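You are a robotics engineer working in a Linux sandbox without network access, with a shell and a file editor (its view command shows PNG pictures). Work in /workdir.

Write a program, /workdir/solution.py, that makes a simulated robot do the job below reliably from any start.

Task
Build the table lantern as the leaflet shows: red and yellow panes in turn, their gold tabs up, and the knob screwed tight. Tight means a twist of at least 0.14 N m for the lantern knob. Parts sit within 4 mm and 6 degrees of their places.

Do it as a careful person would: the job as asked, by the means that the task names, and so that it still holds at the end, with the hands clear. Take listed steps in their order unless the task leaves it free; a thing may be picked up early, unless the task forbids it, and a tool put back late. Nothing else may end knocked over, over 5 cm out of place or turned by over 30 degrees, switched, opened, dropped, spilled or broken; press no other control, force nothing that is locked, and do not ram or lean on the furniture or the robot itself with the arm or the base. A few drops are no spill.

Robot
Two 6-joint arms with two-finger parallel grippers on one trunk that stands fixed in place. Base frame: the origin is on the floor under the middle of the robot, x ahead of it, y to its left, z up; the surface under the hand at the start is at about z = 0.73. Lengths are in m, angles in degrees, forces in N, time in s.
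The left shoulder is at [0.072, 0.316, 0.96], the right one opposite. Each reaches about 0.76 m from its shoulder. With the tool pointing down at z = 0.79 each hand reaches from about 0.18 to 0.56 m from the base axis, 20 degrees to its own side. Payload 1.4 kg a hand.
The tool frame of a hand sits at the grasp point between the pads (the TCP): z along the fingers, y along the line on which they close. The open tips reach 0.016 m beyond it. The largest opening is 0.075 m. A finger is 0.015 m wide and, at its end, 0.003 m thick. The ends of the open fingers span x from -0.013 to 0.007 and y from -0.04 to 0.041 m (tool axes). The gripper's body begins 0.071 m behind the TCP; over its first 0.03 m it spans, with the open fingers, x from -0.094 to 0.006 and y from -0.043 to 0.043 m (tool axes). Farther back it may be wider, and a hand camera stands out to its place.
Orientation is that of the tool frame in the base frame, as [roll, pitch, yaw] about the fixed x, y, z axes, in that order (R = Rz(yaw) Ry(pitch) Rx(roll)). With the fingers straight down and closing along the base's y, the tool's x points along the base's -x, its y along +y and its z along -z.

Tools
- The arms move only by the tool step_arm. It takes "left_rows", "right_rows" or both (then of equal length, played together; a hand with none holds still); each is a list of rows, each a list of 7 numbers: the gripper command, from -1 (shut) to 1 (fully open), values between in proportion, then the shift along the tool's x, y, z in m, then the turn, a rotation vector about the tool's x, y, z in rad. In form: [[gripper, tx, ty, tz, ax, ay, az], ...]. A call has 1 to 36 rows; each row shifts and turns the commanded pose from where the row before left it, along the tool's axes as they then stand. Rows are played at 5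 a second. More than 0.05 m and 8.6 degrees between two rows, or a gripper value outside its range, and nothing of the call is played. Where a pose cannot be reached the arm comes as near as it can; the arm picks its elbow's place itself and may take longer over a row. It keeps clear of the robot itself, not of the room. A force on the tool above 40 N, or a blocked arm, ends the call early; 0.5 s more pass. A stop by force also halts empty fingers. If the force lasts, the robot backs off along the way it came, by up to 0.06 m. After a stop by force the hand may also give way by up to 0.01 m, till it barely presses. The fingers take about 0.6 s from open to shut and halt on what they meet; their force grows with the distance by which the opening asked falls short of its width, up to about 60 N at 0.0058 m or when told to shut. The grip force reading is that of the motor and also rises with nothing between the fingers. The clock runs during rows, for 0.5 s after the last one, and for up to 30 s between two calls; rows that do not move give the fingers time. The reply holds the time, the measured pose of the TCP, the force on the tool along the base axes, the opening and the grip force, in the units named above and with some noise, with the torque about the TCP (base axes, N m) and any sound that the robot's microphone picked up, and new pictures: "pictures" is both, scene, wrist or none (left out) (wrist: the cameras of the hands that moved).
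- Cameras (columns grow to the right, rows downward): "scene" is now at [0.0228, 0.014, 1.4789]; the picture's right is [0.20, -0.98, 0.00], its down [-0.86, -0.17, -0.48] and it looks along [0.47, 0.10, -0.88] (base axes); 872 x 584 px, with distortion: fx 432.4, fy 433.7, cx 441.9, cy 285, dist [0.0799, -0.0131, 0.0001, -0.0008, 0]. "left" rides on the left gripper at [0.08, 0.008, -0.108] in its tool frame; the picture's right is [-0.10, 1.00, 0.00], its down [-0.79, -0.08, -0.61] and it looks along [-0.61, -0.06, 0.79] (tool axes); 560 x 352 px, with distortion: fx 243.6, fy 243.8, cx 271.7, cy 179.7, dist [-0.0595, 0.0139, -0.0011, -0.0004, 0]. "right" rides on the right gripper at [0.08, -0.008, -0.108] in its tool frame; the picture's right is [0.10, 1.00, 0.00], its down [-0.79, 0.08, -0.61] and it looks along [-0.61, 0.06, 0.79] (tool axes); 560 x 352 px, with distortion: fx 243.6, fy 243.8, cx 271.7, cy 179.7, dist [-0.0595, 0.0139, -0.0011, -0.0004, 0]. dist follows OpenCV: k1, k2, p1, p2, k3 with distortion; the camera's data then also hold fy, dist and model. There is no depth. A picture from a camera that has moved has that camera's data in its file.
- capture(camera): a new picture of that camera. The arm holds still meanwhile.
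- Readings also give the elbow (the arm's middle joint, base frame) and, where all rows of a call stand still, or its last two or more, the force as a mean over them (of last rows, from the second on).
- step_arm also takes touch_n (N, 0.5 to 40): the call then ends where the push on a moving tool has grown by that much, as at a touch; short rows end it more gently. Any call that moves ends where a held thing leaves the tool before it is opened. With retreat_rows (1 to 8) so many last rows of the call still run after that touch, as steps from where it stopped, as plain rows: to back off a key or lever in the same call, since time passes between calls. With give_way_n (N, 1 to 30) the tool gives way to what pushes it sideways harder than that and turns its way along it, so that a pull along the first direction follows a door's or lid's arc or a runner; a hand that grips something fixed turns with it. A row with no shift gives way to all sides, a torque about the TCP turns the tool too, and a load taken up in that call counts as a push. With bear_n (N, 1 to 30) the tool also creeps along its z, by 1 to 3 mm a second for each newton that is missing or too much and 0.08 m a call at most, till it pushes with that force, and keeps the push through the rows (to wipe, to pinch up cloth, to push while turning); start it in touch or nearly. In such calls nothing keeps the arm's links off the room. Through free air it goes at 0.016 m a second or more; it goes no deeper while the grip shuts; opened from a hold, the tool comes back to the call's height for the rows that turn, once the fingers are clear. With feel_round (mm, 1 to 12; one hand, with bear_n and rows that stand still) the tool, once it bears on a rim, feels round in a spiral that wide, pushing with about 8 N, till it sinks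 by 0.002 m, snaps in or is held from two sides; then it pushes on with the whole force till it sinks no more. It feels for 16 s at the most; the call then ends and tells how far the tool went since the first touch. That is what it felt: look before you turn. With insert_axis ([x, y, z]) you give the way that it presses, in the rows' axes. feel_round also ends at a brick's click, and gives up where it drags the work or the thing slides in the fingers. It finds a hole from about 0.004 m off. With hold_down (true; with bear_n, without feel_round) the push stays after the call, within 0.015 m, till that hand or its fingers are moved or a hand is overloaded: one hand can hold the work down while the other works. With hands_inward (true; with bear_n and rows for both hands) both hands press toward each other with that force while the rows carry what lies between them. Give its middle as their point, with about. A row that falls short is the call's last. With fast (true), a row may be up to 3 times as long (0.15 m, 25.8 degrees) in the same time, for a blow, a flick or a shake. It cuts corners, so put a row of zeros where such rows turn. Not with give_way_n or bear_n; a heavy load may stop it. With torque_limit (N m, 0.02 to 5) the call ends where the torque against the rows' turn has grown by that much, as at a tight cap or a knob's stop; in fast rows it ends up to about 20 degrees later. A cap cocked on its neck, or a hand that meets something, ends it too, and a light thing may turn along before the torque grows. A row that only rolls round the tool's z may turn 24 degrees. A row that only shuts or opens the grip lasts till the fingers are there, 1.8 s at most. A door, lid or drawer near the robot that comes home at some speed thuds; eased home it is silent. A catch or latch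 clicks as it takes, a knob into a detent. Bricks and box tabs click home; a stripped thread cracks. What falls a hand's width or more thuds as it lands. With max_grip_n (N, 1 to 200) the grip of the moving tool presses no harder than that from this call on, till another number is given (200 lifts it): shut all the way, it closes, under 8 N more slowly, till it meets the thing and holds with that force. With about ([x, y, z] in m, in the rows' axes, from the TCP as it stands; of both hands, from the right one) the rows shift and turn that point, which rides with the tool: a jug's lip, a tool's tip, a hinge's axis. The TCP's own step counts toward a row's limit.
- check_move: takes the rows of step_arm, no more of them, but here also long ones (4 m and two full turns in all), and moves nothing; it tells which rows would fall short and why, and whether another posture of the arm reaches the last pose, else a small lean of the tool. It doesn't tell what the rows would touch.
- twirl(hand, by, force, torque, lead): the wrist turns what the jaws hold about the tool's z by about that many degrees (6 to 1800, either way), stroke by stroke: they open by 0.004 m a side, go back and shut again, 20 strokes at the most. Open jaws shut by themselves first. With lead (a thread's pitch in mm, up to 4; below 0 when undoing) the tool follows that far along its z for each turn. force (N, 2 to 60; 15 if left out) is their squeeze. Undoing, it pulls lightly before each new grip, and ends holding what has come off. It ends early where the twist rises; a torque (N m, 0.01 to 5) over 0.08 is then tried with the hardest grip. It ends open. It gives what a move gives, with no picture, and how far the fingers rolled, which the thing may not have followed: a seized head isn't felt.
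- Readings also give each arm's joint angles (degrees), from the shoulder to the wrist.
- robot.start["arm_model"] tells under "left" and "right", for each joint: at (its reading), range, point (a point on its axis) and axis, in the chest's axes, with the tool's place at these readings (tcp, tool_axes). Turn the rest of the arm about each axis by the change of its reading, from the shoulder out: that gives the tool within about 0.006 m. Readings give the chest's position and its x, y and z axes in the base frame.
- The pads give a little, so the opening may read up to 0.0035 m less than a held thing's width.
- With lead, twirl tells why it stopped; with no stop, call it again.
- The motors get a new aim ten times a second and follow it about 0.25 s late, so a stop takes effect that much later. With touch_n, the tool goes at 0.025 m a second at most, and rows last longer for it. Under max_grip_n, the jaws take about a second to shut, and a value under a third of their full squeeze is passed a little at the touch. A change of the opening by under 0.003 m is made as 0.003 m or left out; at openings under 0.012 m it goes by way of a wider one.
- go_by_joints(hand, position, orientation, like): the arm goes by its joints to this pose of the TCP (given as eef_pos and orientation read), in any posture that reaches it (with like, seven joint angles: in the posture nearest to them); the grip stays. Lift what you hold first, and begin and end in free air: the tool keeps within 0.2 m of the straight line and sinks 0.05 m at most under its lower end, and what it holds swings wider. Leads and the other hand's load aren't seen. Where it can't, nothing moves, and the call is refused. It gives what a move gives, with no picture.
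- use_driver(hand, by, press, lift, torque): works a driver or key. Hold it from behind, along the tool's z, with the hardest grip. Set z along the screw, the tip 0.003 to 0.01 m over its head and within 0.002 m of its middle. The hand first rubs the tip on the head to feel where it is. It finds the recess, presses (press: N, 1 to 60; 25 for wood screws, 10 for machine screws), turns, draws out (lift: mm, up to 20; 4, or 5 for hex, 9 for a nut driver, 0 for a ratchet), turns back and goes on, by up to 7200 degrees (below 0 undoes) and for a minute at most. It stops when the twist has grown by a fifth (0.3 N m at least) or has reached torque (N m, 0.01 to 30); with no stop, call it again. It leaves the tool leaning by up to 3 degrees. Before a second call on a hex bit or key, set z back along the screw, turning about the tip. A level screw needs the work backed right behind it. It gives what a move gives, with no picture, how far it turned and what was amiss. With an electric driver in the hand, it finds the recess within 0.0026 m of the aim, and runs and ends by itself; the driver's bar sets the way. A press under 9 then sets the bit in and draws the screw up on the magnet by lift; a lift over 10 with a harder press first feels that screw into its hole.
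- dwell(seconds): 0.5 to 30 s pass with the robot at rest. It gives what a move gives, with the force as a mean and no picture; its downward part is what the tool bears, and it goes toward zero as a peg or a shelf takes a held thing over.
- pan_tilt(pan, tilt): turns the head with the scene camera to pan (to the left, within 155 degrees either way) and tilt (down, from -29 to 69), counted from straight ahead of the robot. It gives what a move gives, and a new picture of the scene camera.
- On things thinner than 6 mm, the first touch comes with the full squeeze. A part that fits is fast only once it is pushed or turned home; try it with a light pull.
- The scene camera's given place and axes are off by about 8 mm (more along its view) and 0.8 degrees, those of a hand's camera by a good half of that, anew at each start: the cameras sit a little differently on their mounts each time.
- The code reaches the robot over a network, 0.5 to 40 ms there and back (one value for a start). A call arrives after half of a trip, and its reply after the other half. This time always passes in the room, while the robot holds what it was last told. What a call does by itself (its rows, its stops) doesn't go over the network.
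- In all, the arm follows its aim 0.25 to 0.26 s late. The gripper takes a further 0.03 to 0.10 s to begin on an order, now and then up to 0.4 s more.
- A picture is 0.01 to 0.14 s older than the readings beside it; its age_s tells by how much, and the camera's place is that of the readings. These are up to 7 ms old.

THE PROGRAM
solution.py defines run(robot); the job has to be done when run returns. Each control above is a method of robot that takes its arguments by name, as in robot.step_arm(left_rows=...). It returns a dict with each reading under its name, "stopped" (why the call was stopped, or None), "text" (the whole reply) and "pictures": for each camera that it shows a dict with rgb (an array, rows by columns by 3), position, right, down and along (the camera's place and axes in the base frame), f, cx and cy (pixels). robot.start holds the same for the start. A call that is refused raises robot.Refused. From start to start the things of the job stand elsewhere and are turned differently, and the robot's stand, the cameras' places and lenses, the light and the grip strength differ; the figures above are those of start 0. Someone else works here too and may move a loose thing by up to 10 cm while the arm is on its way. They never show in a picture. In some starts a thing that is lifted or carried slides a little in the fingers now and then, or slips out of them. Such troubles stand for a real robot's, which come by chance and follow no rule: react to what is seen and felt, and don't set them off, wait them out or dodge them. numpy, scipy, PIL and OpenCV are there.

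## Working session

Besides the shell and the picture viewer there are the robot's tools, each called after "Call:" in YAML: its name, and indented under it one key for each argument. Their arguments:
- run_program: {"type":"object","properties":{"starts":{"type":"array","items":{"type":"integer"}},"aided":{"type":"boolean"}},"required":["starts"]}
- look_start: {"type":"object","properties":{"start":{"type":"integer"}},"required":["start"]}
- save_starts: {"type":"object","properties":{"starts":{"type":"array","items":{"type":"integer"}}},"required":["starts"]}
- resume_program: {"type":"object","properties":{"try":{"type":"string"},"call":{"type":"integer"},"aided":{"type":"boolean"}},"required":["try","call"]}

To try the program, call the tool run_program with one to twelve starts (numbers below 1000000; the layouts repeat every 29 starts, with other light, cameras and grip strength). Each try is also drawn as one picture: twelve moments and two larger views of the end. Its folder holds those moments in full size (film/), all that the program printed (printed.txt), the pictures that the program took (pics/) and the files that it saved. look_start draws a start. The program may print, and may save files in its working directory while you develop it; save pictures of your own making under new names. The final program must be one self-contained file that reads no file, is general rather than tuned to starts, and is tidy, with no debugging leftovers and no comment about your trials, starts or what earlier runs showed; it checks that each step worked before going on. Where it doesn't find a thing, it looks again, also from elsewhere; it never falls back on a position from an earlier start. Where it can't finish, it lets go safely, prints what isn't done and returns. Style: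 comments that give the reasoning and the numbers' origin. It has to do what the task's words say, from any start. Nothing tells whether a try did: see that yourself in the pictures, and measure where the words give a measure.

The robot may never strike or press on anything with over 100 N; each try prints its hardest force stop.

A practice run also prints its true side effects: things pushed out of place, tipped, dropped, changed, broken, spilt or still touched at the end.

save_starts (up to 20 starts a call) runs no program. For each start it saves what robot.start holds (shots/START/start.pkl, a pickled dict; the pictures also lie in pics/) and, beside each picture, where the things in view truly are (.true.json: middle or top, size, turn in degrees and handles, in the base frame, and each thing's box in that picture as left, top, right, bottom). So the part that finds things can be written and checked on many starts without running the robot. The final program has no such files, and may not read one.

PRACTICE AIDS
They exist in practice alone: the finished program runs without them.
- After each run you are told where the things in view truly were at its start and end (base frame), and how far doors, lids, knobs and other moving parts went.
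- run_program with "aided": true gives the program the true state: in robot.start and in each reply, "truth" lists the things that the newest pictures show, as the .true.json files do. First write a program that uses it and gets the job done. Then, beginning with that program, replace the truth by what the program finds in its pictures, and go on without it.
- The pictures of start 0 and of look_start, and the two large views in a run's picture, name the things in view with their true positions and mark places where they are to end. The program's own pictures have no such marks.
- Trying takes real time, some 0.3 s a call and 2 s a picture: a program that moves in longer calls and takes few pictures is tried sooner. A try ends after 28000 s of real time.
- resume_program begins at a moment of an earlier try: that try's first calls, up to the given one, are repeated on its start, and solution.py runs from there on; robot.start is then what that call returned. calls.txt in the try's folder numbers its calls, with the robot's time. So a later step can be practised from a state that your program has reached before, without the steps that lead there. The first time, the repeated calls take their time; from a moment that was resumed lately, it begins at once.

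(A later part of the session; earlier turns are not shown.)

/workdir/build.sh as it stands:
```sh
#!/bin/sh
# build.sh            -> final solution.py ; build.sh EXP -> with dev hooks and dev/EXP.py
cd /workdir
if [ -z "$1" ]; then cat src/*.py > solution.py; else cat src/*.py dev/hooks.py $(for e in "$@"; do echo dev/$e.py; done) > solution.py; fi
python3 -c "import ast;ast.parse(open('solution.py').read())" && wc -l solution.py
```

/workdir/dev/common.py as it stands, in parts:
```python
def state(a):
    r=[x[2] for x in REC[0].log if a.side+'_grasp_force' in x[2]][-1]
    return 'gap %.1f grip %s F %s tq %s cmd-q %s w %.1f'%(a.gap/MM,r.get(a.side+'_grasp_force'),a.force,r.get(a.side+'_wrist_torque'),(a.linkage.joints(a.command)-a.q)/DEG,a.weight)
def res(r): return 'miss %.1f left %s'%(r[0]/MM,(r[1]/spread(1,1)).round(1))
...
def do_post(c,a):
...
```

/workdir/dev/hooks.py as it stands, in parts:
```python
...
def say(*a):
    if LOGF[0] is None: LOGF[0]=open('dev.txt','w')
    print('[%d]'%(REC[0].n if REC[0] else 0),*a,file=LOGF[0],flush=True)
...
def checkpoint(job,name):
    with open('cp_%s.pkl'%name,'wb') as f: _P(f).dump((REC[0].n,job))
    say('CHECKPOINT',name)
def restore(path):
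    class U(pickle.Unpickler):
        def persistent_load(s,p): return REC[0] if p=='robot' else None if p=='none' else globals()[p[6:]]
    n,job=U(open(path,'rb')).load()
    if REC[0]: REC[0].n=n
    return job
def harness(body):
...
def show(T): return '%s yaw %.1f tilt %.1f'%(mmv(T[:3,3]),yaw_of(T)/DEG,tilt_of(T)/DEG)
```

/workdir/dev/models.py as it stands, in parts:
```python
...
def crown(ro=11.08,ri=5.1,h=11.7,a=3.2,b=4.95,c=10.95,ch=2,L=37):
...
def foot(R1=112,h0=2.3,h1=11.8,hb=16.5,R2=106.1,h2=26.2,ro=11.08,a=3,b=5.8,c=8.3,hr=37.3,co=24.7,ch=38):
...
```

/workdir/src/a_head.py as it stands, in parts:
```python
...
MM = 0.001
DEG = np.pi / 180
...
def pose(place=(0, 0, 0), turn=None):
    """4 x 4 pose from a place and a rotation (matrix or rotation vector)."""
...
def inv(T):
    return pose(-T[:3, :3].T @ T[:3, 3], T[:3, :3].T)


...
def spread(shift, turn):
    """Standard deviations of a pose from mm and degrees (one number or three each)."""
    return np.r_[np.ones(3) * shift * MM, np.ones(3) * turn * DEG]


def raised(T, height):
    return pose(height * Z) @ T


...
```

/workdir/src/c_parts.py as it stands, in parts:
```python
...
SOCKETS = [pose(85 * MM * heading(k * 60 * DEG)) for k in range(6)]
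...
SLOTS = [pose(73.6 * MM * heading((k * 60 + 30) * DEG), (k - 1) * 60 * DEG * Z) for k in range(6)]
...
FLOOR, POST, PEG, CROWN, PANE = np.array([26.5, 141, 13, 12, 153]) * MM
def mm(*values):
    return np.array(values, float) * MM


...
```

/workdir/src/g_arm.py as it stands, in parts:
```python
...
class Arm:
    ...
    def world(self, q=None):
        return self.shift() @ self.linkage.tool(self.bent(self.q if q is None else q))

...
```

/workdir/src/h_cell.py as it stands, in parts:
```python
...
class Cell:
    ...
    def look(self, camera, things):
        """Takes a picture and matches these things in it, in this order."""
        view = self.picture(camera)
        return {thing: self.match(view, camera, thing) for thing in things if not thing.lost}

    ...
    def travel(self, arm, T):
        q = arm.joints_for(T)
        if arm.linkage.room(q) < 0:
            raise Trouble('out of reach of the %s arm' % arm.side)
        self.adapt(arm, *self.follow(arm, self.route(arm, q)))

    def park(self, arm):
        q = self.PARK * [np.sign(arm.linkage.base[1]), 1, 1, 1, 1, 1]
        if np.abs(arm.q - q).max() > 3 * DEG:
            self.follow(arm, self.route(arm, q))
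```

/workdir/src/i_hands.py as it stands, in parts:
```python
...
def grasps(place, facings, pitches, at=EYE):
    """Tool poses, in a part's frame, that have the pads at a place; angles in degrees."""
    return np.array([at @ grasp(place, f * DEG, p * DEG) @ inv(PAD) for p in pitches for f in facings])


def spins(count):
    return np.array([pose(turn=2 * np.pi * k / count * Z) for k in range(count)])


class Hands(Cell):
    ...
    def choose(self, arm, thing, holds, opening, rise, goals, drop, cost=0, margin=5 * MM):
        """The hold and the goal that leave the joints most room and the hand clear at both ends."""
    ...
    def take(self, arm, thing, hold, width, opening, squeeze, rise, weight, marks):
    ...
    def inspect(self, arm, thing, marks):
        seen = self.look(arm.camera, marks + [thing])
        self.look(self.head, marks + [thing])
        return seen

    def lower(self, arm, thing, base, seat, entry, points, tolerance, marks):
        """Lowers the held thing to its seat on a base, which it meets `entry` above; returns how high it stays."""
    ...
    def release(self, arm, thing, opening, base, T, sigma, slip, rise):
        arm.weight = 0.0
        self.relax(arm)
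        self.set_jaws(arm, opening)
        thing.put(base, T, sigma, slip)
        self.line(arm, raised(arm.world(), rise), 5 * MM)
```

```bash
cd /workdir && cat runs/009_start27/dev.txt | cut -c1-220
```

```text
[56]    see left stand True share 0.60 len 244 step [-0.  -2.9  0.6 -0.4  0.1  0.5] sd [2.4 1.9 1.2 0.3 0.3 0.3]
[56]    see left post True share 0.53 len 220 step [-0.1 -0.2 -0.1  0.1  0.1 -0. ] sd [0.6 0.6 0.7 0.4 0.4 0.2]
[58]    see left stand True share 0.69 len 381 step [ 0.  -1.2  0.  -0.1  0.1  0.1] sd [0.9 0.8 0.7 0.2 0.2 0.2]
[58]    see left post True share 0.58 len 227 step [-0.1 -0.1  0.1  0.1 -0.  -0. ] sd [0.5 0.5 0.5 0.3 0.2 0.2]
[63] gap 14.7 grip 36.4 F [-0.1 -0.1 -2.7] tq [0.01, -0.06, 0.0] cmd-q [ 0.1   0.01 -1.09  0.04 -0.07  0.23] w -0.2
[66]    see left foot True share 0.87 len 732 step [-0.1 -0.6 -0.2 -0.1  0.  -0. ] sd [1.3 1.3 0.7 0.2 0.2 0.2]
[66]    see left post True share 0.70 len 258 step [-2.  -2.4 -2.5  2.3 -0.8  2.3] sd [1.3 1.3 1.3 1.2 1.2 1.2]
[68]    see left foot True share 0.87 len 812 step [ 0.3  0.6  0.6  0.1 -0.1 -0. ] sd [0.8 0.8 0.5 0.1 0.1 0.2]
[68]    see left post True share 0.63 len 253 step [ 0.1  0.1 -0.1  0.  -0.   0.1] sd [0.4 0.6 0.7 0.7 0.4 4.6]
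[69]    see scene foot True share 0.78 len 1970 step [ 0. -0.  0. -0.  0. -0.] sd [0.2 0.3 0.4 0.1 0.1 0.1]
[72] post down miss 0.5 left [ 0.6 -1.2 -1.6 -0.5 -0.6  0. ] gap 14.7 grip 36.6 F [ 0.  -2.1  0.7] tq [0.04, 0.06, 0.09] cmd-q [ 0.51  1.19 -0.43  0.31  0.42  0.72] w 0.2
[73] pull 0.006 [-1.3 -3.2  4.2] yaw 0.0 tilt 0.8 gap 14.7 grip 36.2 F [-0.1  0.7 -3. ] tq [-0.01, -0.06, 0.04] cmd-q [ 0.27 -0.87 -0.82  0.32  0.18  0.2 ] w 0.2
[74] pull 0.012 [-1.9 -2.4  9.4] yaw -0.1 tilt 0.9 gap 14.7 grip 36.4 F [-0.1  1.2 -3.5] tq [-0.01, -0.05, -0.02] cmd-q [ 0.19 -0.7  -1.3   0.72  0.48  0.14] w 0.2
[75] pull -0.005 [-1.9 -3.2 -3.4] yaw -0.0 tilt 1.1 gap 14.7 grip 36.4 F [0.3 0.3 3.1] tq [0.06, 0.13, -0.02] cmd-q [ 0.25  1.2  -0.11 -0.52  0.15  0.19] w 0.2
[76] pull -0.012 [-1.5 -5.3 -4. ] yaw 0.1 tilt 1.5 gap 14.7 grip 36.4 F [-1.3 -0.2  5.6] tq [0.22, 0.18, -0.02] cmd-q [ 0.53  1.86  0.4  -1.28  0.02  0.19] w 0.2
[77] pull -0.02 [ -4.4 -14.   -4.6] yaw 0.0 tilt 3.1 gap 14.7 grip 36.1 F [-2.   0.7  9. ] tq [0.22, 0.26, 0.0] cmd-q [ 0.45  2.36  0.76 -0.52 -0.06  0.45] w 0.2
[78] pull 0.006 [ -2.7 -12.3   8.2] yaw -0.0 tilt 2.3 gap 14.7 grip 36.2 F [-0.8 -0.3 -3.4] tq [-0.14, -0.07, -0.03] cmd-q [ 0.49 -0.84 -0.58  1.55 -0.41  0.66] w 0.2
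[79] pull 0.012 [-1.8 -3.4 11.5] yaw 0.0 tilt 1.0 gap 14.7 grip 36.2 F [ 2.4 -0.7 -2.9] tq [-0.03, -0.01, -0.06] cmd-q [ 0.35 -0.57 -1.02  0.44  0.22  0.25] w 0.2
[80] pull -0.005 [ -3.6 -11.5   8.6] yaw -0.1 tilt 2.6 gap 14.7 grip 36.6 F [-0.4  0.6  7.4] tq [0.26, 0.25, -0.02] cmd-q [ 0.53  2.14  0.86 -0.92  0.4   0.56] w 0.2
[84]    see left foot True share 0.79 len 47 step [ 0.2 -0.2  0.1 -0.  -0.  -0. ] sd [1.2 1.2 0.7 0.2 0.2 0.2]
[84]    see left post False share 0.26 len 211 step [-0.3  0.1 -0.4 -0.3  0.4 -0. ] sd [1.  0.8 3.  2.  2.  0.2]
[85]    see scene foot True share 0.78 len 1972 step [ 0. -0.  0. -0.  0. -0.] sd [0.2 0.2 0.4 0.1 0.1 0.1]
[85]    see scene post False share 0.06 len 86 step [ 0.  -0.   0.5  0.5  0.1  0. ] sd [0.7 0.7 3.  2.  2.  0.1]
[85] post [0. 0. 0.] yaw -0.0 tilt 0.0
[85] CHECKPOINT post0
[88]    see left foot True share 0.67 len 1326 step [ 0.   1.3 -0.2  0.1  0.   0.1] sd [1.6 1.8 1.6 0.3 0.3 0.2]
[88]    see left stand True share 0.80 len 101 step [-0.2  0.   0.   0.   0.  -0. ] sd [0.8 0.7 0.6 0.1 0.1 0.2]
[88]    see left post True share 0.65 len 216 step [ 0.1  0.2 -0.  -0.1  0.1  0. ] sd [0.6 0.6 0.6 0.3 0.4 0.2]
[90]    see left foot True share 0.71 len 1046 step [ 0.1 -0.4 -0.2 -0.   0.  -0. ] sd [0.8 1.  0.7 0.2 0.1 0.1]
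[90]    see left stand False share 0.52 len 287 step [ 0.1  0.1 -0.1  0.  -0.   0. ] sd [0.6 0.6 0.5 0.1 0.1 0.2]
[90]    see left post True share 0.57 len 228 step [-0.1  0.2  0.1 -0.1 -0.  -0. ] sd [0.6 0.6 0.5 0.3 0.2 0.2]
[95] gap 14.7 grip 36.7 F [ 0.5  0.4 -3.5] tq [0.01, -0.06, -0.05] cmd-q [ 0.07 -0.11 -0.95  0.18  0.16 -0.08] w -0.3
[97]    see left foot True share 0.83 len 388 step [-0.  -0.6 -0.3 -0.1  0.  -0.1] sd [1.3 1.2 0.7 0.2 0.2 0.2]
[97]    see left post True share 0.66 len 255 step [ 0.   1.3  0.1 -0.1  0.4  0. ] sd [1.3 1.3 1.3 1.2 1.2 1.2]
[99]    see left foot True share 0.81 len 679 step [-0.6  0.8 -0.1  0.1  0.1  0.1] sd [0.7 0.6 0.5 0.1 0.1 0.2]
[99]    see left post True share 0.68 len 260 step [ 0.2  1.3 -2.7 -2.8  0.6  1.5] sd [0.4 0.6 0.7 0.7 0.2 1.2]
[100]    see scene foot True share 0.77 len 1512 step [ 0. -0.  0. -0.  0.  0.] sd [0.2 0.2 0.4 0.1 0.1 0.1]
[103] post down miss 0.7 left [ 1.4 -2.3 -2.2 -0.3 -0.1 -0.1] gap 14.7 grip 37.0 F [ 3.2 -3.7 -0.1] tq [0.04, 0.02, 0.04] cmd-q [ 0.47 -0.72  0.73 -0.6   0.37  0.65] w -0.1
[107]    see left foot True share 0.98 len 107 step [ 0.6 -0.3  0.1 -0.  -0.1 -0. ] sd [1.1 1.1 0.6 0.2 0.2 0.2]
[107]    see left post True share 0.61 len 221 step [-0.   0.3 -1.8 -1.2  0.4  0. ] sd [0.8 0.8 3.  2.  2.  0.2]
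[108]    see scene foot True share 0.77 len 1530 step [ 0. -0.  0. -0.  0.  0.] sd [0.1 0.2 0.3 0.1 0.1 0.1]
[108] post [-0.   0.2 -1.7] yaw -0.0 tilt 1.2
[108] CHECKPOINT post1
[111]    see left foot True share 0.69 len 1434 step [ 0.2  0.4 -0.   0.  -0.   0. ] sd [1.4 1.7 1.3 0.2 0.2 0.2]
[111]    see left stand True share 0.62 len 396 step [ 0.1 -0.1 -0.1  0.   0.  -0. ] sd [0.7 0.6 0.6 0.1 0.1 0.2]
[111]    see left post True share 0.64 len 218 step [ 0.3  0.1 -0.1  0.  -0.   0. ] sd [0.5 0.6 0.5 0.3 0.4 0.2]
[113]    see left foot True share 0.70 len 1220 step [-0.3  0.  -0.5 -0.1  0.   0. ] sd [0.8 1.  0.8 0.2 0.1 0.1]
[113]    see left stand True share 0.56 len 593 step [-0.  -0.4 -0.2  0.   0.  -0. ] sd [0.6 0.5 0.4 0.1 0.1 0.2]
[113]    see left post True share 0.81 len 228 step [ 0.2  0.1 -0.1  0.  -0.1  0. ] sd [0.4 0.5 0.4 0.3 0.2 0.1]
[117] gap 14.7 grip 37.5 F [-1.1 -0.9 -2. ] tq [0.05, -0.04, -0.02] cmd-q [ 0.1  -0.13 -0.86  0.1   0.22 -0.04] w -0.4
[119]    see left foot True share 0.81 len 1045 step [ 0.4 -0.3  0.3 -0.1 -0.1  0. ] sd [1.2 1.2 0.7 0.2 0.2 0.2]
[119]    see left post True share 0.77 len 254 step [ 0.2  1.6 -0.7 -1.   0.  -0. ] sd [1.3 1.3 1.3 1.2 1.2 1.2]
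[121]    see left foot True share 0.80 len 1054 step [-0.9  1.9  0.5 -0.  -0.1  0.3] sd [0.7 0.7 0.5 0.1 0.1 0.1]
[121]    see left post True share 0.73 len 254 step [ 0.1  0.4 -0.5 -0.4 -0.1  0. ] sd [0.4 0.6 0.6 0.6 0.2 1.2]
[122]    see scene foot True share 0.78 len 1937 step [ 1.1 -1.7  0.  -0.   0.  -0.2] sd [0.7 0.7 0.3 0.1 0.1 0.2]
[124] post down miss 0.3 left [ 0.8 -0.9 -2.6 -0.1 -0.2 -0.1] gap 14.7 grip 37.1 F [ 2.  -3.1  3.1] tq [0.12, 0.18, 0.04] cmd-q [ 0.66  0.8   0.29 -0.74  0.57  0.18] w 0.5
[128]    see left foot True share 0.73 len 830 step [ 0.5 -0.9  0.2 -0.1 -0.1 -0.1] sd [1.  1.1 0.7 0.2 0.2 0.2]
[128]    see left post True share 0.82 len 216 step [-0.1  0.2 -2.2 -1.1  0.1 -0. ] sd [0.8 0.8 3.  2.  2.  0.1]
[129]    see scene foot True share 0.78 len 1940 step [ 0.2 -0.3  0.  -0.   0.  -0. ] sd [0.3 0.3 0.3 0.1 0.1 0.1]
[129] post [-0.1  0.2 -2.2] yaw -0.0 tilt 1.1
[129] CHECKPOINT post2
[132]    see left stand True share 0.74 len 454 step [-0.  -1.6  0.2 -0.2  0.   0.1] sd [1.3 1.3 0.7 0.2 0.2 0.2]
[132]    see left post True share 0.55 len 222 step [-0.1 -0.2  0.2  0.2 -0.2  0. ] sd [0.6 0.5 0.5 0.3 0.4 0.2]
[134]    see left stand True share 0.72 len 615 step [ 0.6  0.6 -0.3  0.  -0.   0. ] sd [0.8 0.7 0.5 0.2 0.2 0.2]
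[134]    see left post True share 0.66 len 230 step [-0.1 -0.   0.2 -0.  -0.1  0. ] sd [0.5 0.5 0.4 0.2 0.3 0.1]
[138] gap 14.7 grip 37.2 F [-0.1  0.6 -2.8] tq [0.03, -0.03, -0.02] cmd-q [ 0.28 -0.62 -0.71  0.04  0.05  0.15] w 0.3
[141]    see left foot True share 0.81 len 890 step [-0.9  0.5 -0.2  0.   0.1  0.2] sd [1.3 1.2 0.8 0.2 0.2 0.2]
[141]    see left post True share 0.65 len 252 step [-2.7 -1.  -1.9  1.2 -1.4 -1.8] sd [1.2 1.2 1.2 1.2 1.2 1.2]
[143]    see left foot True share 0.74 len 961 step [ 1.3 -1.3  0.2 -0.1 -0.1 -0.2] sd [0.8 0.7 0.5 0.1 0.1 0.2]
[143]    see left post True share 0.50 len 256 step [ 0.  -0.  -0.1  0.1 -0.   0.1] sd [0.6 0.6 0.8 0.6 0.7 4.7]
[144]    see scene foot True share 0.75 len 674 step [ 0.1 -0.1  0.   0.   0.   0. ] sd [0.2 0.3 0.3 0.1 0.1 0.1]
[146] post down miss 0.5 left [ 0.8 -2.8 -3.1 -0.   0.1 -0.1] gap 14.7 grip 36.7 F [0.6 0.2 3.7] tq [0.16, 0.14, -0.05] cmd-q [ 0.04  0.29  1.12 -1.24 -0.4   0.29] w 0.4
[150]    see left foot True share 0.75 len 681 step [ 0.2 -0.6 -0.1 -0.1 -0.  -0. ] sd [1.1 1.  0.7 0.2 0.2 0.2]
[150]    see left post True share 0.54 len 223 step [-0.2 -0.1 -2.2  0.5 -1.   0. ] sd [0.8 0.8 3.  2.  2.  0.1]
[151]    see scene foot True share 0.77 len 830 step [ 0.1 -0.1  0.   0.   0.  -0. ] sd [0.2 0.2 0.3 0.1 0.1 0.1]
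[151] post [-0.1 -0.  -2.1] yaw -0.0 tilt 1.1
[151] CHECKPOINT post3
[154]    see left stand True share 0.82 len 178 step [-0.9 -0.4  0.1  0.   0.  -0.7] sd [1.3 1.2 0.7 0.2 0.2 0.2]
[154]    see left post True share 0.65 len 220 step [-0.2 -0.  -0.5  0.2 -0.  -0.1] sd [0.8 0.6 0.7 0.4 0.4 0.6]
[156]    see left stand True share 0.68 len 283 step [ 0.4 -0.   0.2  0.   0.1  0.2] sd [1.  1.  0.6 0.2 0.2 0.6]
[156]    see left post True share 0.67 len 227 step [-0.3 -0.1 -0.3  0.  -0.1 -0. ] sd [0.6 0.5 0.6 0.2 0.3 0.4]
[161] gap 14.7 grip 36.9 F [ 1.9  0.6 -2.4] tq [0.01, -0.01, 0.05] cmd-q [ 0.25 -0.27 -1.01  0.08  0.1   0.17] w 0.3
[163]    see left foot True share 0.79 len 2170 step [-0.4  0.3  0.3 -0.   0.   0.1] sd [1.1 1.3 0.9 0.2 0.2 0.2]
[163]    see left post True share 0.53 len 254 step [-1.   1.   0.3  0.1 -0.4  0. ] sd [1.2 1.3 1.2 1.2 1.2 1.2]
[165]    see left foot True share 0.77 len 2323 step [-0.7  1.3 -0.3  0.1  0.1  0.1] sd [0.6 0.7 0.5 0.1 0.1 0.1]
[165]    see left post True share 0.57 len 256 step [-1.8  1.1 -2.   0.1 -2.3 -0.4] sd [0.6 0.4 0.6 0.2 0.7 1.2]
[166]    see scene foot True share 0.77 len 1757 step [ 0.1 -0.1 -0.  -0.   0.  -0. ] sd [0.2 0.2 0.3 0.1 0.1 0.1]
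[166]    see scene post True share 0.73 len 41 step [ 0.9  0.6 -0.2  0.1  4.6  0.2] sd [0.8 0.5 0.8 0.3 0.9 5.1]
[170] post down miss 0.6 left [-1.  -1.4 -3.8 -0.5 -0.2 -0.2] gap 14.7 grip 36.4 F [-1.9  1.3  4.2] tq [0.03, 0.15, 0.03] cmd-q [ 0.07  1.29 -0.22 -0.14 -0.74  0.73] w 0.2
[174]    see left foot True share 0.74 len 1886 step [ 0.3 -0.4  0.4 -0.1 -0.1  0. ] sd [1.  1.1 0.7 0.2 0.1 0.2]
[174]    see left post True share 0.54 len 215 step [-0.1  0.6 -2.6  0.1 -1.4  0. ] sd [0.8 0.8 3.  2.  2.  0.1]
[175]    see scene foot True share 0.79 len 1826 step [ 0.  -0.1 -0.  -0.   0.  -0. ] sd [0.2 0.2 0.3 0.1 0.1 0.1]
[175]    see scene post True share 0.58 len 44 step [0.  0.  1.2 0.1 0.8 0. ] sd [0.7 0.5 1.7 0.3 1.  0.1]
[175] post [-0.1  0.5 -1.4] yaw 0.0 tilt 0.7
[175] CHECKPOINT post4
[178]    see left foot True share 0.88 len 115 step [-0.3  0.9 -0.3  0.1  0.1  0.1] sd [1.1 1.5 1.  0.2 0.2 0.2]
[178]    see left stand True share 0.79 len 47 step [ 1.1 -3.3 -0.  -0.  -0.   1.5] sd [1.2 1.1 0.5 0.1 0.1 0.4]
[178]    see left post True share 0.49 len 217 step [ 0.7  2.9  0.3 -0.6  0.5  1.2] sd [0.8 0.8 0.6 0.3 0.4 1.9]
[180]    see left stand True share 0.72 len 257 step [-0.8  1.2 -0.1  0.2 -0.  -2. ] sd [1.2 2.1 0.5 0.1 0.2 1.9]
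[180]    see left post True share 0.66 len 227 step [-0.2  0.   0.1  0.  -0.1  0.1] sd [0.6 0.5 0.5 0.2 0.3 0.4]
[184] gap 15.0 grip 35.9 F [ 0.8 -0.1 -4.4] tq [0.0, -0.05, 0.03] cmd-q [ 0.14 -0.61 -1.06  0.33 -0.03  0.21] w 0.4
[186]    see left foot True share 0.79 len 1069 step [-1.2  1.3 -0.2  0.1  0.1  0.2] sd [1.3 1.2 0.9 0.2 0.2 0.2]
[186]    see left post True share 0.71 len 249 step [-1.1 -0.4  0.5 -0.5  0.3 -0. ] sd [1.2 1.2 1.2 1.2 1.2 1.2]
[188]    see left foot True share 0.76 len 1301 step [ 0.2 -0.1  0.  -0.  -0.  -0. ] sd [0.7 0.6 0.5 0.1 0.1 0.1]
[188]    see left post True share 0.66 len 249 step [-0.2  0.2 -0.2 -0.  -0.2 -0. ] sd [0.6 0.4 0.6 0.3 0.6 1.2]
[189]    see scene foot True share 0.75 len 1074 step [ 0.  -0.1  0.  -0.   0.  -0. ] sd [0.1 0.2 0.3 0.1 0.1 0.1]
[192] post down miss 0.3 left [ 0.  -0.4 -0.5  0.   0.2  0.3] gap 15.0 grip 36.4 F [-1.1 -0.5  6. ] tq [0.22, 0.12, 0.08] cmd-q [ 0.62  0.96  0.98 -1.65  0.56  1.04] w 0.4
[196]    see left foot True share 0.67 len 962 step [ 0.9 -0.5  0.2 -0.1 -0.1 -0.1] sd [1.1 1.  0.7 0.2 0.2 0.2]
[196]    see left post True share 0.58 len 223 step [0.1 0.2 0.  0.1 0.4 0. ] sd [0.8 0.8 3.  2.  2.  0.1]
[197]    see scene foot True share 0.75 len 1178 step [ 0. -0.  0. -0.  0. -0.] sd [0.1 0.2 0.3 0.1 0.1 0.1]
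[197] post [0.1 0.1 0. ] yaw 0.0 tilt 0.4
[197] CHECKPOINT post5
[199]    see scene foot True share 0.78 len 1804 step [ 0. -0. -0. -0.  0. -0.] sd [0.1 0.2 0.3 0.1 0.1 0.1]
[199]    see scene post True share 0.57 len 80 step [-0.1  0.   0.4  0.   0.4 -0. ] sd [0.7 0.5 1.  0.3 0.6 0.1]
[199]    see scene post True share 0.74 len 78 step [-0.   0.  -0.5 -0.1 -0.3  0. ] sd [0.7 0.5 1.6 0.4 0.9 0.1]
[199]    see scene post True share 0.79 len 80 step [-0.  -0.1  1.3  0.9  0.1  0. ] sd [0.5 0.7 1.4 0.9 0.3 0.1]
[199]    see scene post True share 0.64 len 76 step [ 0.   0.   0.8 -0.3  0.5 -0. ] sd [0.6 0.6 1.5 0.7 0.8 0.1]
[199]    see scene post False share 0.00 len 79 step [ 0.   0.   0.  -0.1  0.1  0. ] sd [0.7 0.7 3.  2.  2.  0.1]
[199]    see scene post True share 0.80 len 79 step [-0.1 -0.1  1.2  0.8 -0.2  0. ] sd [0.5 0.7 1.4 1.  0.3 0.1]
[199] CHECKPOINT posts
[199] END real 259 s, cpu 26 s
```

View /workdir/runs/009_start27/film.png

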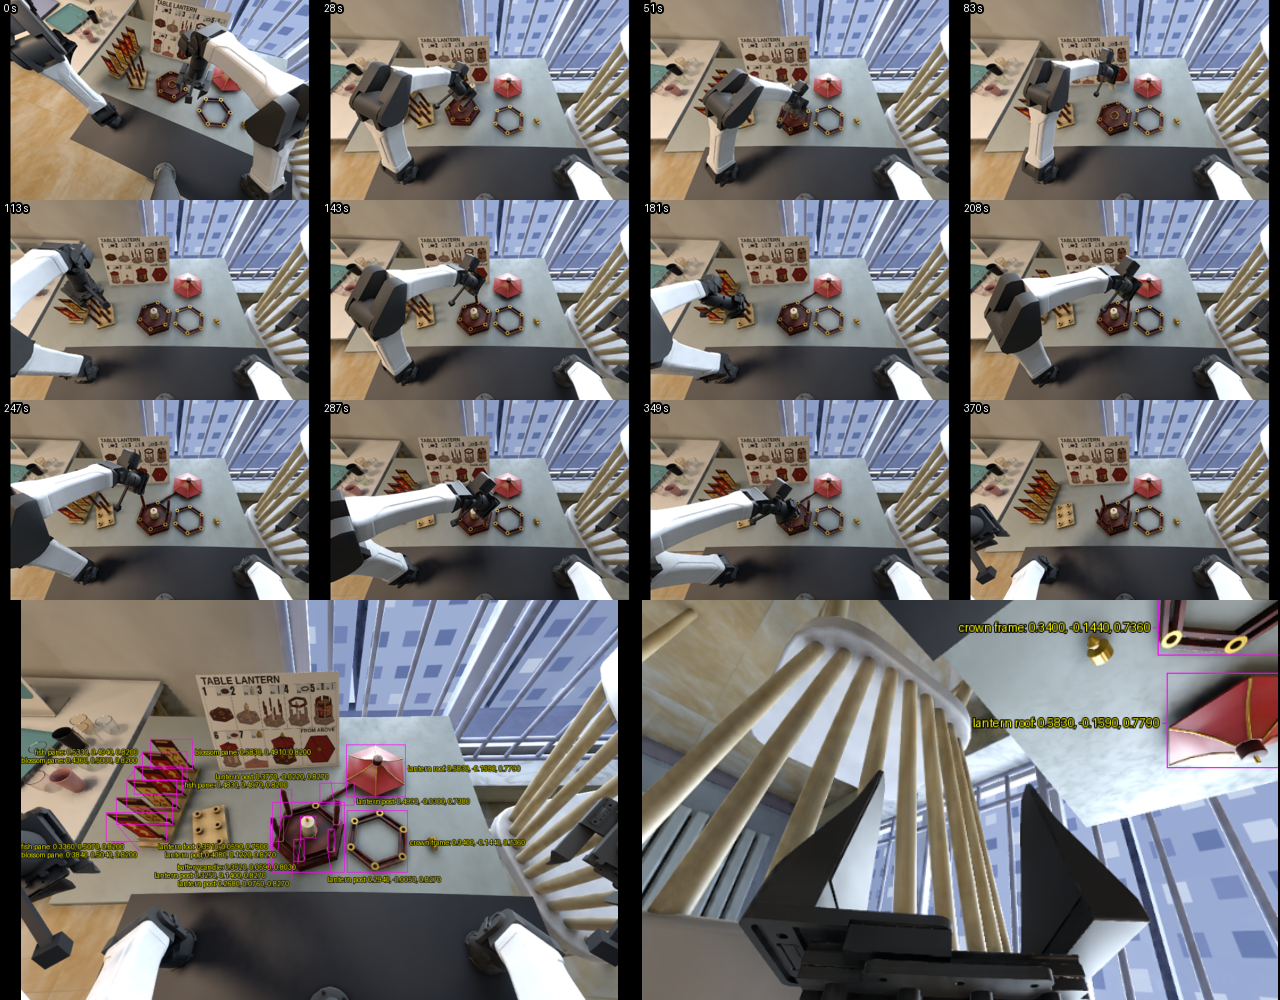

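```bash
cd /workdir
cat > dev/e5.py <<'EOF'
def do_crown(c,a):
    holds=np.vstack([grasps(mm(0,0,10.5),(0,180),(10,20,30),at) for at in SLOTS])
    seat=pose((FLOOR+POST-PEG)*Z)
    hold,goal,m=c.choose(a,c.crown,holds,0.045,0.05,c.foot.world()@seat@spins(6),0.03,margin=0.001); say('merit',m/DEG,show(c.crown.world()@hold),show(goal@hold))
    c.travel(a,raised(c.crown.world()@hold,0.14)); c.look(a.camera,[c.crown,c.foot,c.roof])
    c.take(a,c.crown,hold,0.022,0.045,60,0.05,0.8,[c.foot,c.roof]); say(state(a))
    c.inspect(a,c.crown,[c.foot]); say('crown',show(c.crown.world()))
    rel=inv(c.foot.world())@goal
    r=c.lower(a,c.crown,c.foot,rel,0.013,np.array([S[:3,3] for S in SOCKETS]),1.2*MM,[c.foot]); say('crown down',res(r),state(a))
    c.inspect(a,c.crown,[c.foot]); say('crown',show(inv(c.foot.world()@rel)@c.crown.world()))
    checkpoint(c,'crown_held')
    c.release(a,c.crown,0.045,c.foot,rel,spread([1.5,1.5,3],[2,2,1]),np.zeros(6),0.06); c.look(a.camera,[c.foot,c.crown]);c.look(c.head,[c.foot,c.crown]); say('crown',show(inv(rel)@c.crown.T))
def body(robot):
    c=restore('/workdir/runs/008_start27/cp_candle.pkl'); L,R=c.arms; a=L
    for k in range(6):
        post,rel=do_post(c,a)
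        c.release(a,post,0.032,c.foot,rel,spread([.4,.4,.5],[.5,.5,0]),np.zeros(6),0.06); c.look(a.camera,[c.foot,post])
    c.park(a); c.look(c.head,[c.foot]+c.posts)
    checkpoint(c,'posts')
    do_crown(c,R); c.park(R); c.look(c.head,[c.foot,c.crown]); say('crown',show(c.crown.T))
    checkpoint(c,'crown')
run=harness(body)
EOF
./build.sh aided common e5
```

```text
1264 solution.py
```

Call:
resume_program:
  try: "008_start27"
  call: 52
  aided: true

```text
start 27: the program ran to its end; ended at 444 s after 198 calls; force stops 0; side effects: none; picture: runs/010_start27/film.png
truly, at the start (base frame, m): lantern foot middle [0.399, 0.136, 0.75], turned -92.0 degrees; battery candle middle [0.544, 0.077, 0.777], turned 3.0 degrees; lantern post middle [0.305, 0.367, 0.82], turned -163.0 degrees; lantern post middle [0.358, 0.383, 0.82], turned -163.0 degrees; lantern post middle [0.41, 0.4, 0.82], turned -163.0 degrees; lantern post middle [0.321, 0.315, 0.82], turned -163.0 degrees; lantern post middle [0.374, 0.332, 0.82], turned -163.0 degrees; lantern post middle [0.426, 0.348, 0.82], turned -163.0 degrees; fish pane middle [0.336, 0.507, 0.82], turned -94.0 degrees; blossom pane middle [0.384, 0.504, 0.82], turned -94.0 degrees; fish pane middle [0.483, 0.497, 0.82], turned -94.0 degrees; blossom pane middle [0.436, 0.5, 0.82], turned -94.0 degrees; fish pane middle [0.533, 0.494, 0.82], turned -94.0 degrees; blossom pane middle [0.583, 0.491, 0.82], turned -94.0 degrees; crown frame middle [0.34, -0.144, 0.736], turned -71.0 degrees; lantern roof middle [0.583, -0.159, 0.779], turned -6.0 degrees
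truly, at the end (base frame, m): lantern foot middle [0.351, 0.059, 0.75], turned -72.0 degrees; battery candle middle [0.352, 0.058, 0.803], turned -88.0 degrees; lantern post middle [0.434, 0.041, 0.827], turned 62.0 degrees; lantern post middle [0.411, 0.123, 0.828], turned -129.0 degrees; lantern post middle [0.372, 0.182, 0.757], turned -151.0 degrees; lantern post middle [0.377, -0.022, 0.827], turned 124.0 degrees; lantern post middle [0.322, -0.144, 0.738], turned -169.0 degrees; lantern post middle [0.268, 0.076, 0.827], turned 123.0 degrees; fish pane middle [0.336, 0.507, 0.82], turned -94.0 degrees; blossom pane middle [0.384, 0.504, 0.82], turned -94.0 degrees; fish pane middle [0.483, 0.497, 0.82], turned -94.0 degrees; blossom pane middle [0.436, 0.5, 0.82], turned -94.0 degrees; fish pane middle [0.533, 0.494, 0.82], turned -94.0 degrees; blossom pane middle [0.583, 0.491, 0.82], turned -94.0 degrees; crown frame middle [0.351, 0.059, 0.895], turned -72.0 degrees; lantern roof middle [0.583, -0.159, 0.779], turned -6.0 degrees
```

```bash
cd /workdir && d=$(ls -d runs/* | tail -1); echo $d; grep -v "see " $d/dev.txt | cut -c1-200; awk '/CHECKPOINT posts/{f=1} f' $d/dev.txt | grep "see " | cut -c1-170
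```

```text
runs/010_start27
[63] gap 14.7 grip 36.1 F [-1.   0.  -2.8] tq [0.01, -0.04, -0.01] cmd-q [ 0.13 -0.13 -0.97  0.13 -0.08  0.2 ] w -0.2
[70] post down miss 0.2 left [ 1.  -1.6 -2.9 -0.5 -0.5 -0. ] gap 14.7 grip 36.6 F [0.  0.1 1. ] tq [0.08, -0.02, 0.0] cmd-q [ 0.61  1.   -0.27  0.33  0.43 -0.12] w 0.4
[83] gap 14.7 grip 36.7 F [-0.3  0.  -1.6] tq [-0.04, -0.05, -0.01] cmd-q [ 0.53 -0.14 -0.99  0.42  0.17  0.34] w -0.2
[91] post down miss 0.2 left [ 0.6  0.3 -0.5 -0.  -0.2  0.2] gap 14.7 grip 36.2 F [ 2.1 -1.9  4.3] tq [0.19, 0.18, -0.01] cmd-q [ 0.2   1.12  0.53 -0.87  0.35  0.21] w -0.1
[105] gap 14.7 grip 37.1 F [-0.9  0.2 -3.5] tq [-0.03, -0.02, -0.01] cmd-q [ 0.07 -0.31 -1.11  0.55  0.1  -0.01] w 0.0
[113] post down miss 0.4 left [ 1.3 -1.2 -2.5 -0.3 -0.2 -0.2] gap 14.7 grip 37.4 F [ 0.1 -0.8  3.2] tq [0.12, 0.14, 0.03] cmd-q [ 0.26  0.77  0.34 -0.32  0.31  0.31] w 0.2
[126] gap 14.7 grip 35.8 F [ 0.1 -0.8 -3.5] tq [0.01, -0.07, 0.06] cmd-q [-0.07 -0.23 -1.48  0.89 -0.02  0.08] w -0.1
[136] post down miss 0.7 left [ 5.3 -9.4  8.5 -2.6 -1.4 -0.2] gap 14.7 grip 36.4 F [-1.2  2.1  8.7] tq [0.25, 0.17, 0.1] cmd-q [0.35 1.89 0.67 1.06 0.16 0.59] w -0.0
[143] post down miss 0.4 left [ 4.3 -6.7  5.2 -1.7 -1.  -0.1] gap 14.7 grip 37.5 F [-1.1  0.2  5.6] tq [0.16, 0.14, 0.1] cmd-q [ 0.14  1.47  0.62  0.47 -0.12  0.59] w 0.2
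[151] post down miss 0.5 left [ 2.8 -4.2  3.3 -1.1 -0.7  0.1] gap 14.7 grip 35.9 F [-1.2  2.6  5.9] tq [0.28, 0.18, -0.04] cmd-q [ 0.23  1.36  0.46 -0.01 -0.34 -0.05] w 0.2
[164] gap 14.7 grip 36.6 F [ 0.8 -0.4 -3.3] tq [0.0, -0.07, -0.02] cmd-q [ 0.14 -0.96 -1.26  1.    0.13  0.11] w 0.2
[174] post down miss 0.8 left [ 7.6 -7.9  9.7 -2.3 -2.  -0.3] gap 14.7 grip 36.6 F [-2.7 -0.3  9.5] tq [0.19, 0.25, 0.05] cmd-q [ 0.48  1.97  0.87  0.37 -0.53  0.92] w 0.5
[182] post down miss 0.3 left [ 7.4 -9.6  9.1 -2.9 -1.8 -0. ] gap 14.7 grip 35.9 F [-1.4  0.8  7.8] tq [0.05, 0.19, 0.03] cmd-q [ 0.26  1.9   0.82  0.98 -1.38  0.8 ] w 0.2
[191] post down miss 0.6 left [ 0.5  0.6 -3.1  0.1 -0.5  0.1] gap 14.7 grip 36.5 F [ 2.6 -2.1 -0.3] tq [0.02, 0.04, 0.08] cmd-q [ 0.56 -0.17 -0.4   0.2   1.11  0.63] w 0.1
[204] gap 14.7 grip 36.9 F [ 0.1 -1.  -3.2] tq [0.01, -0.07, 0.06] cmd-q [ 0.1  -0.31 -1.58  0.83  0.11  0.3 ] w 0.3
[214] post down miss 0.7 left [ 0.7 -0.3 -0.8  0.2  0.   0.1] gap 14.7 grip 36.6 F [0.6 0.3 6. ] tq [0.29, 0.08, 0.0] cmd-q [ 0.43  0.84  0.43 -0.87  0.4  -0.17] w 0.2
[220] CHECKPOINT posts
[220] merit 17.74784307472744 [ 270.  -172.3  747.5] yaw -70.7 tilt 150.0 [281.2  32.3 901.9] yaw -72.1 tilt 150.0
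[231] gap 21.0 grip 52.2 F [ 0.5 -1.3 -3.2] tq [-0.01, -0.04, 0.05] cmd-q [-0.19 -0.63 -0.74  0.17 -0.36 -0.48] w 0.6
[233] crown [ 337.9 -144.4  780.3] yaw -70.9 tilt 0.4
[241] crown down miss 0.6 left [ 6.3  8.6  4.9  2.  -1.6  0.3] gap 21.0 grip 52.2 F [-0.2  0.3  1.9] tq [0.05, -0.11, -0.05] cmd-q [-0.11  0.73  1.25  0.39 -0.63 -0.06] w 1.1
[243] crown [-7.2 10.4  8.6] yaw 0.4 tilt 2.6
[243] CHECKPOINT crown_held
[248] crown [-0.4  0.6  5.6] yaw 0.1 tilt 5.4
[250] crown [ -0.4   0.7 160.3] yaw 0.1 tilt 5.4
[250] CHECKPOINT crown
[250] END real 384 s, cpu 39 s
[222]    see right crown True share 0.86 len 1334 step [-7.   4.6  6.5  1.5  1.6 -0.6] sd [14.2 18.5  8.2  2.7  2.3  2.1]
[222]    see right foot True share 0.65 len 1721 step [-0.2  0.3 -1.   0.2 -0.3 -0.1] sd [0.5 0.9 1.  0.3 0.3 0.3]
[225]    see right foot True share 0.59 len 1563 step [-0.9 -0.8  0.5  0.2  0.   0.1] sd [1.2 1.5 1.3 0.2 0.2 0.2]
[225]    see right crown True share 0.89 len 1734 step [ 0.4 -0.2  0.4 -0.   0.   0.1] sd [0.6 0.6 0.5 0.1 0.1 0.2]
[227]    see right foot True share 0.54 len 1275 step [ 0.7  0.1 -0.6 -0.  -0.1 -0.1] sd [0.8 1.  0.9 0.2 0.1 0.2]
[227]    see right crown True share 0.86 len 1783 step [ 0.5 -0.1  0.  -0.   0.1  0. ] sd [0.5 0.5 0.4 0.1 0.1 0.1]
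[232]    see right foot True share 0.58 len 1070 step [-0.8  0.1  0.9  0.1  0.1  0.1] sd [0.9 1.2 1.1 0.2 0.2 0.2]
[232]    see right crown True share 0.79 len 1648 step [-0.4  0.  -0.  -0.1  0.2  0.1] sd [1.3 1.2 1.3 1.2 1.2 1.2]
[233]    see scene foot True share 0.80 len 1816 step [-0. -0.  0. -0.  0.  0.] sd [0.1 0.2 0.3 0.1 0.1 0.1]
[233]    see scene crown True share 0.84 len 921 step [-0.1  0.2  0.1  0.  -0.  -0. ] sd [0.5 0.5 0.5 0.2 0.2 0.2]
[235]    see right foot False share 0.45 len 310 step [-1.4  0.4 -0.1  0.1  0.1 -0. ] sd [3.1 3.2 2.  0.3 0.4 0.2]
[235]    see right crown True share 0.74 len 1640 step [-0.  -0.1 -0.  -0.   0.   0. ] sd [0.3 0.3 0.3 0.1 0.1 0.1]
[237]    see right foot True share 0.73 len 298 step [-1.2  1.3  0.7  0.2  0.2 -0. ] sd [3.  3.1 2.  0.3 0.4 0.2]
[237]    see right crown True share 0.76 len 1641 step [ 0.  -0.1 -0.  -0.   0.   0. ] sd [0.2 0.2 0.2 0.1 0.1 0.1]
[238]    see scene foot True share 0.77 len 1040 step [ 0. -0.  0.  0.  0.  0.] sd [0.1 0.2 0.3 0.1 0.1 0.1]
[238]    see scene crown True share 0.86 len 452 step [ 0.1  0.1  0.1 -0.   0.  -0. ] sd [0.8 0.6 1.  0.2 0.2 0.2]
[242]    see right foot True share 0.77 len 334 step [-0.3 -1.2 -0.3 -0.1  0.  -0. ] sd [0.9 0.9 1.  0.2 0.2 0.2]
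[242]    see right crown True share 0.76 len 1623 step [ 0. -0.  0.  0.  0. -0.] sd [0.2 0.2 0.2 0.1 0.1 0.1]
[243]    see scene foot True share 0.77 len 1042 step [-0. -0.  0. -0.  0. -0.] sd [0.1 0.2 0.3 0.1 0.1 0.1]
[243]    see scene crown True share 0.88 len 496 step [ 0.   0.3  0.4 -0.   0.  -0. ] sd [0.4 0.5 0.8 0.2 0.2 0.2]
[247]    see right foot False share 0.49 len 649 step [-0.9  0.7  0.4  0.1  0.1  0. ] sd [1.2 1.2 0.9 0.2 0.2 0.2]
[247]    see right crown True share 0.88 len 1637 step [-0.8  1.3  6.3  4.7  2.9  0.1] sd [1.7 1.8 3.1 2.  2.  1. ]
[248]    see scene foot True share 0.78 len 1181 step [ 0. -0.  0. -0.  0. -0.] sd [0.1 0.2 0.3 0.1 0.1 0.1]
[248]    see scene crown True share 0.89 len 688 step [ 0.  -0.2  0.1  0.   0.  -0. ] sd [0.8 0.8 1.  0.3 0.2 0.2]
[250]    see scene foot True share 0.77 len 1663 step [-0. -0.  0. -0.  0.  0.] sd [0.1 0.1 0.2 0.1 0.1 0.1]
[250]    see scene crown True share 0.87 len 1658 step [ 0.  -0.1  0.2  0.1  0.  -0. ] sd [0.3 0.4 0.8 0.2 0.2 0.2]
```

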